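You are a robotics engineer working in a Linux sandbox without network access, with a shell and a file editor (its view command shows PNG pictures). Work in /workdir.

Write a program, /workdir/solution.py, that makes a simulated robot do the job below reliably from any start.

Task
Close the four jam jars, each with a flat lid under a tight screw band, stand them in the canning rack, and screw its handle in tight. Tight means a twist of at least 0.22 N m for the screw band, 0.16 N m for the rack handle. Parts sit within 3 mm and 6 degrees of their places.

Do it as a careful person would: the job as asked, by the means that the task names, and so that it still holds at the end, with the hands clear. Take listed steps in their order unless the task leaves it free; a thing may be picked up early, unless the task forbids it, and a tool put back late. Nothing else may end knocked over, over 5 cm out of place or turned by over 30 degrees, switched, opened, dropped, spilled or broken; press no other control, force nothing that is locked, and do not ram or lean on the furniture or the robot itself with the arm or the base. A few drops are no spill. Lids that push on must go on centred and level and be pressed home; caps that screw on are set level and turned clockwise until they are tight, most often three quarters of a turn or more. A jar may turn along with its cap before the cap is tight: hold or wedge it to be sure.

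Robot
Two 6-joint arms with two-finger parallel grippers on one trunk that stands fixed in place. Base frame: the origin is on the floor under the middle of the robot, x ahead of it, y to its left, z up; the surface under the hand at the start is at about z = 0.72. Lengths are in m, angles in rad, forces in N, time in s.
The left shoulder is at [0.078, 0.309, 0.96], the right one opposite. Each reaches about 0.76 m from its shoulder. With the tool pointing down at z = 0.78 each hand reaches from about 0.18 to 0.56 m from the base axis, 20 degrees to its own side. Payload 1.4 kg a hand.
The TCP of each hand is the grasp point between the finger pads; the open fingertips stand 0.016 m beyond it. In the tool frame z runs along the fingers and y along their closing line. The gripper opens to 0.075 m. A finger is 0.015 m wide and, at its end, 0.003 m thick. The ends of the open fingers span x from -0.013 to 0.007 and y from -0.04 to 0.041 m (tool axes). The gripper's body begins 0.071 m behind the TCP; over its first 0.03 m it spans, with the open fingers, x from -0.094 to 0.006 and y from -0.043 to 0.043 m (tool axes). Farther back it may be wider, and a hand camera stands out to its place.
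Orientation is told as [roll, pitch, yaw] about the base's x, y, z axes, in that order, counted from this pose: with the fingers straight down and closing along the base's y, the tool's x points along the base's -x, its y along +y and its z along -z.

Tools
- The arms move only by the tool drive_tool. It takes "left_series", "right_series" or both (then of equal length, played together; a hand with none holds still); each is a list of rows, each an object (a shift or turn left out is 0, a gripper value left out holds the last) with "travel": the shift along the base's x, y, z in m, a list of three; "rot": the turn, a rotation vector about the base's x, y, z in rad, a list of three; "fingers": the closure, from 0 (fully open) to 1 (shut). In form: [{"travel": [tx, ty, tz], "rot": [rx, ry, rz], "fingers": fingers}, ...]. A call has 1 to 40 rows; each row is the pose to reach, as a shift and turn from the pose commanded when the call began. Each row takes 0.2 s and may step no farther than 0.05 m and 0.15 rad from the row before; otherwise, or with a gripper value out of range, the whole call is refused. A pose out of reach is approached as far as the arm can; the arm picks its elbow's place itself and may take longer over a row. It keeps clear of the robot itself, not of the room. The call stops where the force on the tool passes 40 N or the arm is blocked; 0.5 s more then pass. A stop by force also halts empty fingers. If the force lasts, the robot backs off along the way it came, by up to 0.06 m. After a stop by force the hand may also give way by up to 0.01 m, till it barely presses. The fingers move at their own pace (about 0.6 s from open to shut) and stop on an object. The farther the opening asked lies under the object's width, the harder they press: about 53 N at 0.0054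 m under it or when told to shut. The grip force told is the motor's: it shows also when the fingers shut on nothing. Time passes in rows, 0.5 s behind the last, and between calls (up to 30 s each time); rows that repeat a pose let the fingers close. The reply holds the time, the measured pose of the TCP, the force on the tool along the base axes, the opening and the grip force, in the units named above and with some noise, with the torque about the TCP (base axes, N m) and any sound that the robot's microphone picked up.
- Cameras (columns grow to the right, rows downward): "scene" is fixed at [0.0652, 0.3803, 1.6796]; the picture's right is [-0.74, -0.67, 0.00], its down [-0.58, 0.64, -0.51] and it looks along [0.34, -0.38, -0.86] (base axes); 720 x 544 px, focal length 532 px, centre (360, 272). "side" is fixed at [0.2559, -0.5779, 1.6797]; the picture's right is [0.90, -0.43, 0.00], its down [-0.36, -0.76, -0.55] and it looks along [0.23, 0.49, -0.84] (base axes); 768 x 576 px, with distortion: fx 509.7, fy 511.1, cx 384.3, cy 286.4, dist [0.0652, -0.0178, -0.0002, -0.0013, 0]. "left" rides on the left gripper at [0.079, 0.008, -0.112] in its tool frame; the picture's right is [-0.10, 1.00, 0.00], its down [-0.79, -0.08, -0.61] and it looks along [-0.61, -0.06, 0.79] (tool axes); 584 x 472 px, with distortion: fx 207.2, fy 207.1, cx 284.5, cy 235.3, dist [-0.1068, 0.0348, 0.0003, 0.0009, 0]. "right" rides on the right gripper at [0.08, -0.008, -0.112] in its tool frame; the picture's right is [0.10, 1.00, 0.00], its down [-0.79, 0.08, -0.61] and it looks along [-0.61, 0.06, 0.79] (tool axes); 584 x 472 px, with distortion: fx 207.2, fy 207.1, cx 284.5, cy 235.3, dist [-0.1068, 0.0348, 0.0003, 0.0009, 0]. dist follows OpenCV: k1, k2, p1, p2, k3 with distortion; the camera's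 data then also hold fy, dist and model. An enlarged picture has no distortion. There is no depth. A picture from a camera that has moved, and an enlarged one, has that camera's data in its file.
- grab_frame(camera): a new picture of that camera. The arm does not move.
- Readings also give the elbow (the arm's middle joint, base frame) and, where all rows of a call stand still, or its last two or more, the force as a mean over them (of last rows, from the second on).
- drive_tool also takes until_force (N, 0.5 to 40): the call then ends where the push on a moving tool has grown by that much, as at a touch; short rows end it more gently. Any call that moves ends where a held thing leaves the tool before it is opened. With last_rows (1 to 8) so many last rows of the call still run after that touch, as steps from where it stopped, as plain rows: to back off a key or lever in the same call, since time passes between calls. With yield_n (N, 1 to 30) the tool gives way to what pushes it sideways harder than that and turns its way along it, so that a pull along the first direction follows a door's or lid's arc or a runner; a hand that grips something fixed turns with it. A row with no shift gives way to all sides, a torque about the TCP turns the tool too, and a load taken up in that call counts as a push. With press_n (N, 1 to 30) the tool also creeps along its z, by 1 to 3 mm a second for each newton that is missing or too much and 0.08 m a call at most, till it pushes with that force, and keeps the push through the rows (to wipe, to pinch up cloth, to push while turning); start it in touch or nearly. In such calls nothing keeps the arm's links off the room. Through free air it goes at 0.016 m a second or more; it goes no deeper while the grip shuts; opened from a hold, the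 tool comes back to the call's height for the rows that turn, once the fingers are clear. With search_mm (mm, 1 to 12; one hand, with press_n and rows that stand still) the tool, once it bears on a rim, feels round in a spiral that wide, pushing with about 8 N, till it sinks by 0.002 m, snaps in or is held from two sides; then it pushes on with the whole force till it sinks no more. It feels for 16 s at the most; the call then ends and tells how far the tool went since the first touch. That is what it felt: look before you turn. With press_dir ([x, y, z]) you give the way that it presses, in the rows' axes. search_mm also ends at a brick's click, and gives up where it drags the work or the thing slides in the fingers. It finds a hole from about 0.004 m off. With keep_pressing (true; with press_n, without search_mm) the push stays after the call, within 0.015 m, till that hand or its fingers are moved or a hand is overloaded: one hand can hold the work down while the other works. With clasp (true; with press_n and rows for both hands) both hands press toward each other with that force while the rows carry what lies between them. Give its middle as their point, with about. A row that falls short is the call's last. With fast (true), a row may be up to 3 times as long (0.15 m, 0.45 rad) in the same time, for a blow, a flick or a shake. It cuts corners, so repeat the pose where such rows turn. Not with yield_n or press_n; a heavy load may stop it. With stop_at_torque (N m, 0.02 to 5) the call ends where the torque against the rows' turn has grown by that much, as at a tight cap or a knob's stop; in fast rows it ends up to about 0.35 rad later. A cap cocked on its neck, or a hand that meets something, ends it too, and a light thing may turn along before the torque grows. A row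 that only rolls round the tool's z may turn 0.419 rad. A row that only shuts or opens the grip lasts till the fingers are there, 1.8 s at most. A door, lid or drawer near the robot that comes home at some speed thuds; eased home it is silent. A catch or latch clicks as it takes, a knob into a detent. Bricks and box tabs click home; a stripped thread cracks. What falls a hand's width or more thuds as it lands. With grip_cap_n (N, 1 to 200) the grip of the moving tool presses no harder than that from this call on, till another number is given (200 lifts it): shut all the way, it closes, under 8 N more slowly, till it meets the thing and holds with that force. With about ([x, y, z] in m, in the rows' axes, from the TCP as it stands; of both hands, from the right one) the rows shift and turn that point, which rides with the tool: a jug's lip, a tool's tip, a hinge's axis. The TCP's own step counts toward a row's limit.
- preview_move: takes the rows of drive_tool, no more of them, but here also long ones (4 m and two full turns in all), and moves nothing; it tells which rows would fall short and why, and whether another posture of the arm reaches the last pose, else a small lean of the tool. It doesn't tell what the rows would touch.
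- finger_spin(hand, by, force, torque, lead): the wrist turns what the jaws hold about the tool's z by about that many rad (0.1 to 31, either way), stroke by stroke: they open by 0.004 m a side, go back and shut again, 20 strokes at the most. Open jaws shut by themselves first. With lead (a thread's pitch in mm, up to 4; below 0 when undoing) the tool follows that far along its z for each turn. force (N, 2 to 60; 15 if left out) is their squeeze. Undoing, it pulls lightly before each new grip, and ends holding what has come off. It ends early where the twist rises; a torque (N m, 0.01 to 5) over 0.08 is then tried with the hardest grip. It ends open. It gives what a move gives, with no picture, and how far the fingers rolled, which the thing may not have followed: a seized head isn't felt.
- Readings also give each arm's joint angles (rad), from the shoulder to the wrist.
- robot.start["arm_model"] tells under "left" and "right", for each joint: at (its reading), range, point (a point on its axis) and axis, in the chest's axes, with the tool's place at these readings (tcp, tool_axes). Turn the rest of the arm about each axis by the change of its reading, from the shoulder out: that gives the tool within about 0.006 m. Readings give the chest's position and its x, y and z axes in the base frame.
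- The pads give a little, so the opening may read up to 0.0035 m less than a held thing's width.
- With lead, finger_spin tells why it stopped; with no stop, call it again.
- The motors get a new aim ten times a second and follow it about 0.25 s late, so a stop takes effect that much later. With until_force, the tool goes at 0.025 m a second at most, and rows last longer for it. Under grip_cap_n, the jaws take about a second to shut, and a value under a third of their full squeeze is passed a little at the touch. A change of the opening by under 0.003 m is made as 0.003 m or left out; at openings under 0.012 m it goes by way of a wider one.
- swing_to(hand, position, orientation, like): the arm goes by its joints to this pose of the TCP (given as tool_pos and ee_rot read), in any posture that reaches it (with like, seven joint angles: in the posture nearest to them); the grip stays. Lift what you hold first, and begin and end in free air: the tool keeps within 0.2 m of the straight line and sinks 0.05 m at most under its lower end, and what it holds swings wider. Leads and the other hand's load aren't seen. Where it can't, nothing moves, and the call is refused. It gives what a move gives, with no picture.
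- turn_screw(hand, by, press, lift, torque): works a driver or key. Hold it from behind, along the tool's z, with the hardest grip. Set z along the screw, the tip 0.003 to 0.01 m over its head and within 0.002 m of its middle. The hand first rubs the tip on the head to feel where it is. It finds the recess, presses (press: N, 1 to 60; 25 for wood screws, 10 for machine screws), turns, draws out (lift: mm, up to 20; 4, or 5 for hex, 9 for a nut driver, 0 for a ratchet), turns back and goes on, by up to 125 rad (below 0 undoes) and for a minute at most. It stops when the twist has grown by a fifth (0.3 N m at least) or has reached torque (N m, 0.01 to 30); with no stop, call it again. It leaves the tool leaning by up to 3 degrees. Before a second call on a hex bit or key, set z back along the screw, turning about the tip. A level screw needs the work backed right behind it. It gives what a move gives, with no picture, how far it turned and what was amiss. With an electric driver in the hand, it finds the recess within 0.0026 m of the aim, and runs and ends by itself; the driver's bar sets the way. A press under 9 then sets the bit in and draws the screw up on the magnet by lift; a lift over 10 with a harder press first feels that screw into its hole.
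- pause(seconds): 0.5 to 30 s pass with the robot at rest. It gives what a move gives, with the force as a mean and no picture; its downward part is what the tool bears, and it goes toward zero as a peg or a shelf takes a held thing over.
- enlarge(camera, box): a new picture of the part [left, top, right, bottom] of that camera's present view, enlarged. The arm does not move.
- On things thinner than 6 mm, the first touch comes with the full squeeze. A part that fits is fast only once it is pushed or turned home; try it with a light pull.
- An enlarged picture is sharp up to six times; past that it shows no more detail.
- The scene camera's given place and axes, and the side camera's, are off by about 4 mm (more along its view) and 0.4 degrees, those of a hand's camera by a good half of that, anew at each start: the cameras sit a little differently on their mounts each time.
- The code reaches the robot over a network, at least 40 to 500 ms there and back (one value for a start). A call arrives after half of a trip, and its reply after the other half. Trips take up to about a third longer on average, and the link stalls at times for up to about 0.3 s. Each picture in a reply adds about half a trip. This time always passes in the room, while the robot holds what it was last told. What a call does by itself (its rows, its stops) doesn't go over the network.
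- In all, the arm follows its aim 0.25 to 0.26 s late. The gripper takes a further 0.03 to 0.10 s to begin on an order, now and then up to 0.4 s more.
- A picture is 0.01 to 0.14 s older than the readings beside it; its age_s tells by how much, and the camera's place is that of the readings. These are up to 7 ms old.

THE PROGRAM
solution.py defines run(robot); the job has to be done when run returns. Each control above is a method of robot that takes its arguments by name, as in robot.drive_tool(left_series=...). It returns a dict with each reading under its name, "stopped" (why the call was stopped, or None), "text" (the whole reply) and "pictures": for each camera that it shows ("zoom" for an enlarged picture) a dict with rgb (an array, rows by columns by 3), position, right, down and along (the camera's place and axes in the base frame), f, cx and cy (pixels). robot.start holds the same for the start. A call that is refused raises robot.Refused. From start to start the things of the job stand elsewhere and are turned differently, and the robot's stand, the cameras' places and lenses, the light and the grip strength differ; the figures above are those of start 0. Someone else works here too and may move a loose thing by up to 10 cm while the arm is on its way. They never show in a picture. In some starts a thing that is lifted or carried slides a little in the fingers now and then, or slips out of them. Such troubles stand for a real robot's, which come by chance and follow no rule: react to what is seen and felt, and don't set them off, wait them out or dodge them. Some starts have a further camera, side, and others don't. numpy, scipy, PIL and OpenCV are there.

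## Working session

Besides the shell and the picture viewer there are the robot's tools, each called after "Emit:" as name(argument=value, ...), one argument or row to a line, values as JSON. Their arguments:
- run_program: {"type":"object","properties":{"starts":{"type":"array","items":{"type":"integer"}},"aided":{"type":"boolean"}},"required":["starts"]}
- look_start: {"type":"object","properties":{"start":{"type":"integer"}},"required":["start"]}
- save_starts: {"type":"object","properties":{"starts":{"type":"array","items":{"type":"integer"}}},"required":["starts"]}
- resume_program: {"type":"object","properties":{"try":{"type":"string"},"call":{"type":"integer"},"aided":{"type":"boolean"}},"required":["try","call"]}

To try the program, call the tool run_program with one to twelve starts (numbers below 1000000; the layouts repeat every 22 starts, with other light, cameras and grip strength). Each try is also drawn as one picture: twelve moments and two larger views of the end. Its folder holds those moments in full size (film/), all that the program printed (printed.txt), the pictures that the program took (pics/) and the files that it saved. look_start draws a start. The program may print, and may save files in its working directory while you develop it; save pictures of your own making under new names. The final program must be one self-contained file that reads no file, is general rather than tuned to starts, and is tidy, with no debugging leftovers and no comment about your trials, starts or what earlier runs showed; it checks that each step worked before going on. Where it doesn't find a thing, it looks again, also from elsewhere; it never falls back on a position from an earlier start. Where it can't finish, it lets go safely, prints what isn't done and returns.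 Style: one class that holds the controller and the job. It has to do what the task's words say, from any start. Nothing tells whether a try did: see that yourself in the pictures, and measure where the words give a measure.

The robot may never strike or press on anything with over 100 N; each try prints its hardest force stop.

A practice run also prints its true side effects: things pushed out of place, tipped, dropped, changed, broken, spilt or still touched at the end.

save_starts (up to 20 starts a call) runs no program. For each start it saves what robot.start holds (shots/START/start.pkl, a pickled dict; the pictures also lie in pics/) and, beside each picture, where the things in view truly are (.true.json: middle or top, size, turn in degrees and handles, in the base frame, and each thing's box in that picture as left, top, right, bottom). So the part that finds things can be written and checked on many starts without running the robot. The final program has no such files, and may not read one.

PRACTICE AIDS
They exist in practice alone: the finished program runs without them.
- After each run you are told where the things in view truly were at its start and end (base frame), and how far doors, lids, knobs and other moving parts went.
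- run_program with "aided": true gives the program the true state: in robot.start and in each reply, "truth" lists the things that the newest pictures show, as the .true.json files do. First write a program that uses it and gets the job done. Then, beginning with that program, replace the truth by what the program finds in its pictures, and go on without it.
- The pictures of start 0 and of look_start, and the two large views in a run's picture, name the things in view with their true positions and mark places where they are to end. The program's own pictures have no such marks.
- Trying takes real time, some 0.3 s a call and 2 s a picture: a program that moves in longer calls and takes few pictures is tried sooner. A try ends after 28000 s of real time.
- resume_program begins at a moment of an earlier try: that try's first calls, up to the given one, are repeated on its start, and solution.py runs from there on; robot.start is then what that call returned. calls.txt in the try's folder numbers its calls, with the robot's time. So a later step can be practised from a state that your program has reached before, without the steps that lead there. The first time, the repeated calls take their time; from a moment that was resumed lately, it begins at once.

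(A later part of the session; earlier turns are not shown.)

View /workdir/v/m.png

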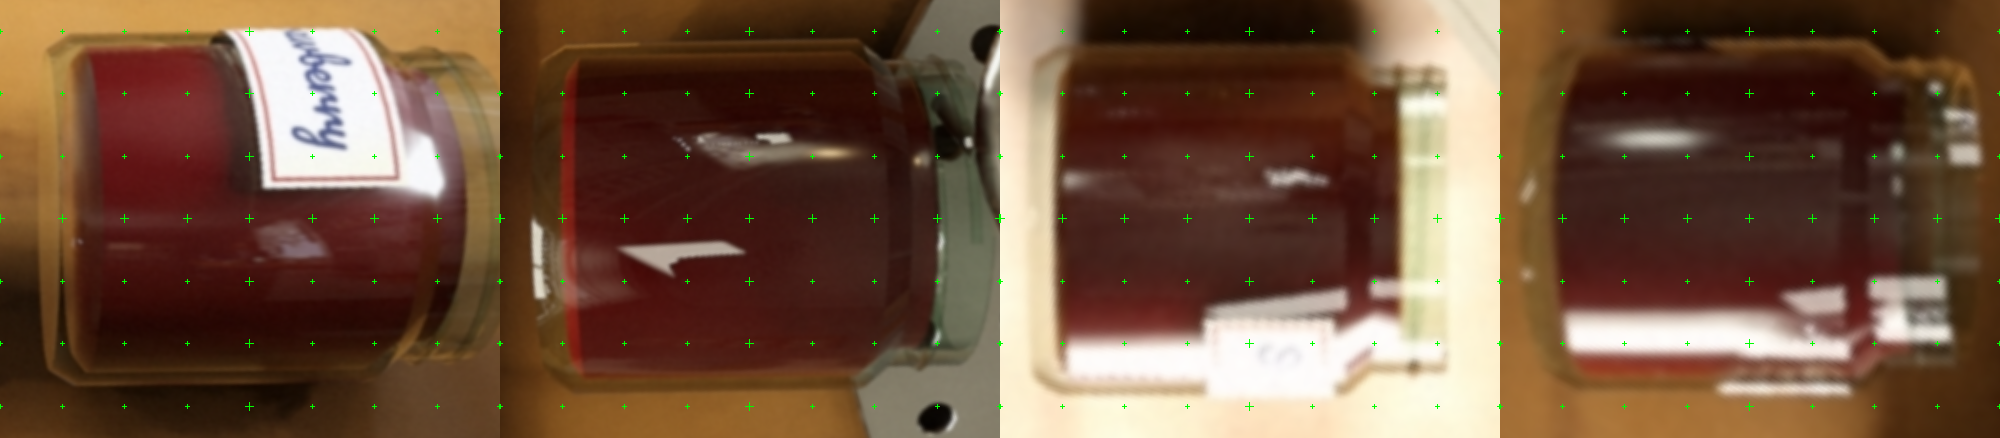

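View /workdir/v/m2.png

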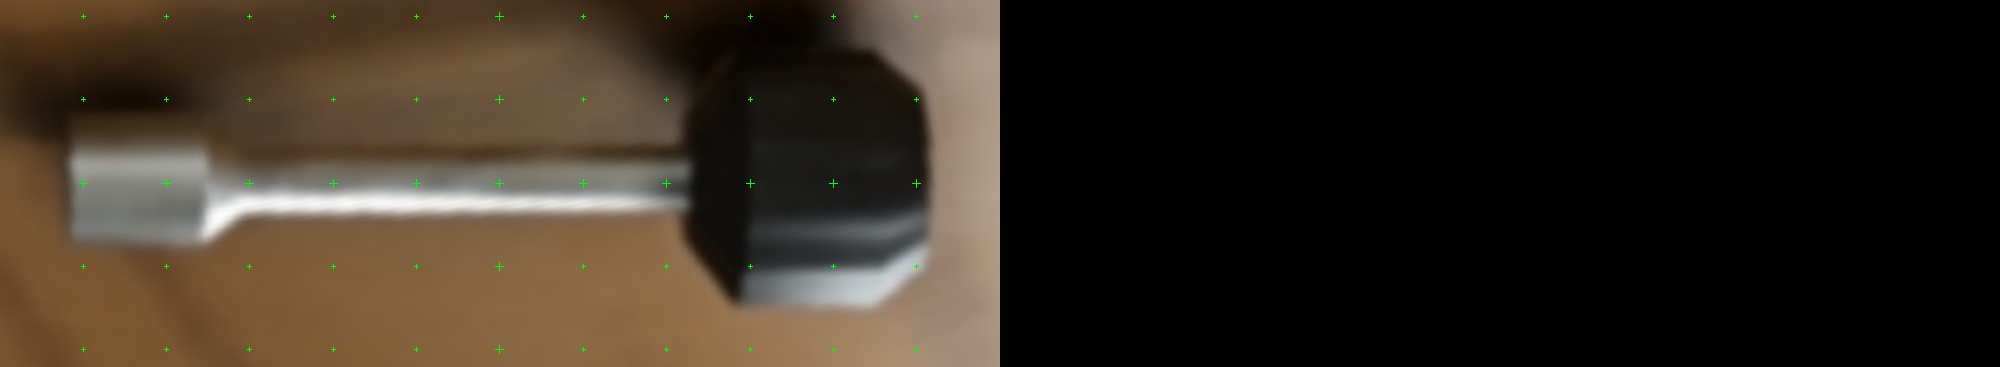

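```bash
cd /workdir && ls && wc -l src/*.py
```

```text
cal.pkl
dev.py
ex
lab.pkl
lab.py
lab2.py
mont.py
off.py
pics
pp.pkl
runs
shots
solution.py
src
start0
t1.py
t10.py
t11.py
t12.py
t13.py
t2.py
t3.py
t4.py
t5.py
t6.py
t7.py
t8.py
t9.py
v
v007.pkl
vis.py
   66 src/a_geom.py
  210 src/b_see.py
   37 src/c_shapes.py
  151 src/d_arm.py
   86 src/e2_find.py
   75 src/e_world.py
  118 src/f_ctl.py
  743 total
```

```bash
cd /workdir && cat src/a_geom.py src/b_see.py src/c_shapes.py
```

```text
"""Closes four jam jars, stands them in the canning rack and screws in the rack's handle."""
import cv2
import numpy as np
from scipy.optimize import least_squares
from scipy.spatial.transform import Rotation

UP = np.array([0.0, 0.0, 1.0])
TABLE_Z, BOARD_Z = 0.72, 0.736


# ---------------------------------------------------------------- geometry

def unit(v):
    v = np.asarray(v, float)
    return v / np.maximum(np.linalg.norm(v, axis=-1, keepdims=True), 1e-12)


def dist(a, b=0.0):
    return float(np.linalg.norm(np.subtract(a, b)))


def rot(v):
    return Rotation.from_rotvec(v).as_matrix()


def rotvec(R):
    return Rotation.from_matrix(R).as_rotvec()


def heading(angle):
    return np.stack([np.cos(angle), np.sin(angle), np.zeros_like(angle)], -1)


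def between(a, b):
    """The angle between two unit vectors."""
    return float(np.arccos(np.clip(np.dot(a, b), -1, 1)))


def align(a, b):
    """The shortest turn that takes unit vector a to unit vector b."""
    return rot(unit(np.cross(a, b) + 1e-9 * np.cross(a, [0.6, 0.8, 0.0])) * between(a, b))


def frame(p, R):
    """The 4 x 4 pose (or poses) with these places and axes."""
    p, R = np.asarray(p, float), np.asarray(R, float)
    T = np.zeros(np.broadcast_shapes(p.shape[:-1], R.shape[:-2]) + (4, 4))
    T[..., :3, :3], T[..., :3, 3], T[..., 3, 3] = R, p, 1
    return T


def inverse(T):
    return np.linalg.inv(T)


def carry(T, points):
    return np.asarray(points) @ T[:3, :3].T + T[:3, 3]


def shifted(T, shift):
    return frame(T[:3, 3] + shift, T[:3, :3])


def turned(T, turn, about):
    R = rot(turn)
    return frame(about + R @ (T[:3, 3] - about), R @ T[:3, :3])


# ---------------------------------------------------------------- seeing

RED, GOLD, GREY, LIGHT = range(4)


class View:
    """A distortion-free picture, its camera's pose and its colour features."""

    def __init__(self, picture, pose=None):
        self.pose = camera_pose(picture) if pose is None else pose
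        self.f, self.middle = picture["f"], np.array([picture["cx"], picture["cy"]])
        self.rgb = cv2.GaussianBlur(picture["rgb"].astype(np.float32), (0, 0), 0.7)
        self.size = np.array(self.rgb.shape[1::-1])
        r, g, b = np.log(np.moveaxis(self.rgb, -1, 0) + 10)
        red, gold = (r - g) - 0.5 * (g - b), (g - b) - 1.5 * (r - g)
        red, gold = (np.maximum(a - np.clip(np.median(a[::8, ::8]), -0.3, 0.4), 0) for a in (red, gold))
        self.features = np.dstack([np.log1p(3 * red), gold, b - r, (r + g + b) / 3])
        self.clear = np.zeros(self.rgb.shape[:2], np.uint8)
        self.clear[2:-2, 2:-2] = 1

    @property
    def eye(self):
        return self.pose[:3, 3]

    def project(self, points):
        """The pixel places and depths of points."""
        local = (points - self.eye) @ self.pose[:3, :3]
        depth = np.maximum(local[..., 2], 1e-3)
        return self.middle + self.f * local[..., :2] / depth[..., None], depth

    def rays(self, pixels):
        flat = (np.asarray(pixels, float) - self.middle) / self.f
        return unit(np.concatenate([flat, np.ones_like(flat[..., :1])], -1) @ self.pose[:3, :3].T)

    def shows(self, pixels):
        column, row = np.moveaxis(np.clip(pixels, 0, self.size - 1).astype(int), -1, 0)
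        return self.clear[row, column] > 0

    def cover(self, points):
        """Leaves out what lies behind the convex body with these corners."""
        pixels = np.clip(self.project(points)[0], -20000, 20000).astype(np.int32)
        cv2.fillConvexPoly(self.clear, cv2.convexHull(pixels), 0)

    def read(self, image, pixels):
        grid = (pixels - 0.5).astype(np.float32).reshape(-1, pixels.shape[-2], 2)
        values = cv2.remap(image, grid, None, cv2.INTER_LINEAR, borderMode=cv2.BORDER_REPLICATE)
        return values.reshape(pixels.shape[:-1] + (-1,))


def camera_pose(picture):
    axes = np.column_stack([picture["right"], picture["down"], picture["along"]])
    return frame(picture["position"], Rotation.from_matrix(axes).as_matrix())


def cue(red=0.0, gold=0.0, grey=0.0, light=0.0):
    """Weights that make the step in the features across an edge (inside less outside) about 1."""
    return np.array([red, gold, grey, light])


class Shape:
    """A round part: the outline of a stack of cylinders and the circles on their faces.

    cylinders: (radius, bottom, top, cue); circles: (radius, height, cue, weight).
    """

    def __init__(self, cylinders, circles=(), pitch=0.004):
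        self.solids = np.array([c[:3] for c in cylinders])
        rows = []
        for r, low, high, colour in cylinders:
            if colour is None:
                continue
            rows += [(r, h, a, 0, 1, (low + high) / 2, 1.0, *colour)
                     for h in (low, high) for a in self.spread(r, pitch)]
            count = int((high - low) / pitch)
            rows += [(r, h, 0, side, 1, h, 1.0, *colour) for side in (-1, 1)
                     for h in low + (np.arange(count) + 0.5) * (high - low) / max(count, 1)]
        for r, h, colour, weight in circles:
            rows += [(r, h, a, 0, 0, h, weight, *colour) for a in self.spread(r, pitch)]
        rows = np.array(rows)
        self.r, self.h, self.angle, self.side, self.outline, self.core, self.weight = rows.T[:7]
        self.cues = rows[:, 7:]

    @staticmethod
    def spread(radius, pitch):
        count = max(8, int(2 * np.pi * radius / pitch))
        return (np.arange(count) + 0.5) * 2 * np.pi / count

    def edges(self, places, turns, eye):
        """For each pose: edge points, their outward directions across the line of sight, weights."""
        axis = turns[:, :, 2]
        height = np.sum((eye - places) * axis, -1, keepdims=True)
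        radial = eye - places - height * axis
        reach = np.linalg.norm(radial, axis=-1, keepdims=True) + 1e-9
        first = unit(radial + 1e-9 * turns[:, :, 0])
        angle = self.angle + self.side * np.arccos(np.minimum(self.r / reach, 1))
        cos, sin = np.cos(angle), np.sin(angle)
        local = np.stack([self.r * cos, self.r * sin, self.h + 0 * cos], -1)
        sight = np.stack([reach, 0 * reach, height], -1) - local
        along = np.where(self.side[:, None] == 0, np.stack([-sin, cos, 0 * cos], -1), UP)
        out = unit(np.cross(sight, along))
        out *= np.sign(np.sum(out * (local - self.core[:, None] * UP), -1, keepdims=True))
        weight = self.weight * ((self.side == 0) | (reach > self.r)) * ~self.hidden(local, sight)
        weight = weight * np.linalg.norm(np.cross(unit(sight), along), axis=-1)
        axes = np.stack([first, np.cross(axis, first), axis], 1)
        return places[:, None] + local @ axes, out @ axes, weight

    def hidden(self, local, sight):
        hidden = np.zeros(local.shape[:-1], bool)
        rise = np.where(np.abs(sight[..., 2]) < 1e-9, 1e-9, sight[..., 2])
        flat, run = local[..., :2], sight[..., :2]
        nearest = -np.sum(flat * run, -1) / (np.sum(run * run, -1) + 1e-12)
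        for r, low, high in self.solids:
            a, b = (low + 1e-4 - local[..., 2]) / rise, (high - 1e-4 - local[..., 2]) / rise
            start, end = np.minimum(a, b), np.maximum(a, b)
            start = np.where(self.outline > 0, start, np.maximum(start, 0))
            gap = np.linalg.norm(flat + run * np.clip(nearest, start, end)[..., None], axis=-1)
            hidden |= (start < end) & (gap < r - 5e-5)
        return hidden


class Pattern:
    """Edges that are fixed on a thing, given as outlines with the direction of their outside."""

    def __init__(self, starts, ends, outs, colour, count=1):
        starts, ends = np.array(starts), np.array(ends)
        shares = (np.arange(count) + 0.5)[:, None, None] / count
        self.points = (starts + shares * (ends - starts)).reshape(-1, 3)
        self.alongs, self.outs = np.tile(ends - starts, (count, 1)), np.tile(outs, (count, 1))
        self.cues = np.tile(colour, (len(self.points), 1))

    def edges(self, places, turns, eye):
        axes = turns.transpose(0, 2, 1)
        points = places[:, None] + self.points @ axes
        out = unit(np.cross(eye - points, self.alongs @ axes))
        out *= np.sign(np.sum(out * (self.outs @ axes), -1, keepdims=True))
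        return points, out, np.ones(points.shape[:2])


def contrast(shape, places, turns, view, width):
    """How plainly the edges of each pose show (up to 1), and which share of them is in view."""
    points, out, weight = shape.edges(places, turns, view.eye)
    inner, outer = view.project(points - width * out)[0], view.project(points + width * out)[0]
    step = np.sum((view.read(view.features, inner) - view.read(view.features, outer)) * shape.cues, -1)
    seen = weight * view.shows(inner) * view.shows(outer)
    total = seen.sum(-1) + 1e-9
    return np.sum(seen * np.clip(step, -0.5, 1), -1) / total, total / (weight.sum(-1) + 1e-9)


def edge_equations(shape, pose, view, width):
    """Normal equations for the shift and turn that bring the shape's edges onto those seen."""
    points, out, weight = (a[0] for a in shape.edges(pose[None, :3, 3], pose[None, :3, :3], view.eye))
    keep = weight > 0
    points, out, weight, cues = points[keep], out[keep], weight[keep], shape.cues[keep]
    width = max(width, 2.5 * dist(pose[:3, 3], view.eye) / view.f)
    offsets = np.linspace(-1.6, 1.6, 17) * width
    pixels = view.project(points[:, None] + offsets[:, None] * out[:, None])[0]
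    level = np.sum(view.read(view.features, pixels) * cues[:, None], -1)
    colours = view.read(view.rgb, pixels)
    drop = np.maximum(level[:, :-2] - level[:, 2:], 0) * np.exp(-0.5 * (offsets[1:-1] / width) ** 2)
    mass = drop * np.linalg.norm(colours[:, :-2] - colours[:, 2:], axis=-1) + 1e-9
    mass /= mass.sum(1, keepdims=True)
    miss = mass @ offsets[1:-1]
    spread = mass @ offsets[1:-1] ** 2 - miss ** 2
    weight = weight * view.shows(pixels).all(1) * np.clip(2.5 * drop.max(1), 0, 1) ** 2
    weight = weight / (1 + (miss / (0.5 * width)) ** 2) / (spread + (0.3 * width) ** 2)
    rows = np.hstack([out, np.cross(points - pose[:3, 3], out)])
    return rows.T @ (weight[:, None] * rows), rows.T @ (weight * miss)


def fit(shape, pose, views, prior, slack, widths=(0.003, 0.002, 0.001, 0.0005)):
    """Draws a pose onto the edges in the views; slack is how far it may stray from the prior."""
    stiffness = np.diag(1 / np.square(slack))
    for width in np.repeat(widths, 4):
        normal = stiffness.copy()
        pull = stiffness @ np.r_[prior[:3, 3] - pose[:3, 3], rotvec(prior[:3, :3] @ pose[:3, :3].T)]
        for view in views:
            A, b = edge_equations(shape, pose, view, width)
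            normal, pull = normal + A, pull + b
        step = np.linalg.solve(normal, pull)
        pose = frame(pose[:3, 3] + step[:3], rot(step[3:]) @ pose[:3, :3])
    return pose


def judge(shape, pose, views, width=0.001):
    """The contrast of one pose, as a mean over the views by how much of it each shows."""
    found = [contrast(shape, pose[None, :3, 3], pose[None, :3, :3], view,
                      max(width, 1.5 * dist(pose[:3, 3], view.eye) / view.f)) for view in views]
    score, share = np.array(found)[..., 0].T
    return float(score @ share / max(share.sum(), 0.7))


def scatter(pose, slack, count):
    """Poses drawn at random round one."""
    noise = np.random.default_rng(count).uniform(-1, 1, (count, 6)) * slack
    noise[0] = 0
    return pose[:3, 3] + noise[:, :3], rot(noise[:, 3:]) @ pose[:3, :3]


def search(shape, places, turns, views, slack, width=0.003, tries=4):
    """Refines the most promising of many poses; gives the best one and its contrast."""
    scores = 0
    for view in views:
        score, share = contrast(shape, places, turns, view, width)
        scores = scores + score * np.minimum(1, share / 0.7)
    starts = [frame(places[i], turns[i]) for i in np.argsort(-scores)[:tries]]
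    widths = np.geomspace(width, 0.0005, 4)
    poses = [fit(shape, start, views, start, slack, widths) for start in starts]
    return max(((pose, judge(shape, pose, views)) for pose in poses), key=lambda found: found[1])


JAM, BRASS, STEEL = cue(red=1.2, light=-0.4), cue(gold=1.8), cue(grey=2.5)
HOLE, KNOB = cue(grey=-0.8, light=-0.6), cue(grey=1.4, light=-0.45)
SHAPES = {
    "jar": Shape([(0.0255, -0.029, 0.011, JAM), (0.0215, 0.011, 0.025, JAM)],
                 [(0.0215, 0.025, JAM, 2.0)]),
    "lid": Shape([(0.025, 0.0, 0.002, BRASS)]),
    "band": Shape([(0.0275, -0.007, 0.007, None)],
                  [(0.0275, 0.007, STEEL, 1.0), (0.021, 0.007, HOLE, 1.0)]),
    "handle": Shape([(0.008, -0.051, -0.035, STEEL), (0.004, -0.035, 0.025, STEEL),
                     (0.0155, 0.028, 0.046, KNOB), (0.011, 0.046, 0.051, KNOB)], pitch=0.003),
}
PLATE = Shape([(0.098, -0.004, 0.0, STEEL)], pitch=0.012)
HOLE_PLACES = np.vstack([r * heading(np.arange(n) * 2 * np.pi / n)
                         for r, n in ((0.026, 8), (0.046, 16), (0.066, 20), (0.085, 28))])
HOLE_RIM = np.tile(heading(np.arange(6) * np.pi / 3), (len(HOLE_PLACES), 1))
HOLE_EDGES = np.repeat(HOLE_PLACES, 6, 0) + 0.003 * HOLE_RIM
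HOLES = Pattern(HOLE_EDGES - 1e-4 * np.cross(UP, HOLE_RIM), HOLE_EDGES + 1e-4 * np.cross(UP, HOLE_RIM),
                HOLE_RIM, cue(light=-0.9))


def finger_outline(gap):
    """The edges of both fingertips as the hand's own camera sees them, in the tool's frame."""
    line = np.array([(-17.5, 0, 3), (-4, 0, 15), (6, 0, 15), (6, 2.5, 15), (6, 4.7, 3), (6, 7, -10)]) / 1000
    line[:, 1] += gap / 2
    outs = np.array([(0, -1, 0), (0, -1, 0), (0, 0, 1), (0, 1, 0), (0, 1, 0)])
    starts, ends, outs = (np.vstack([a, a * [1, -1, 1]]) for a in (line[:-1], line[1:], outs))
    return Pattern(starts, ends, outs, KNOB, count=8)


def fit_rack(views, guess, shift, turn, yaw):
    """The rack's pose near a guess: first by its plate's rim, then by the pattern of its holes."""
    slack = np.array([shift, shift, shift, turn, turn, 1e-4])
    pose, _ = search(PLATE, *scatter(guess, slack, 800), views, slack, width=0.008, tries=2)
    fine = [0.002, 0.002, 0.001, 0.01, 0.01, yaw]
    return search(HOLES, *scatter(pose, fine, 300), views, slack + [0, 0, 0, 0, 0, 0.05], tries=2)
```

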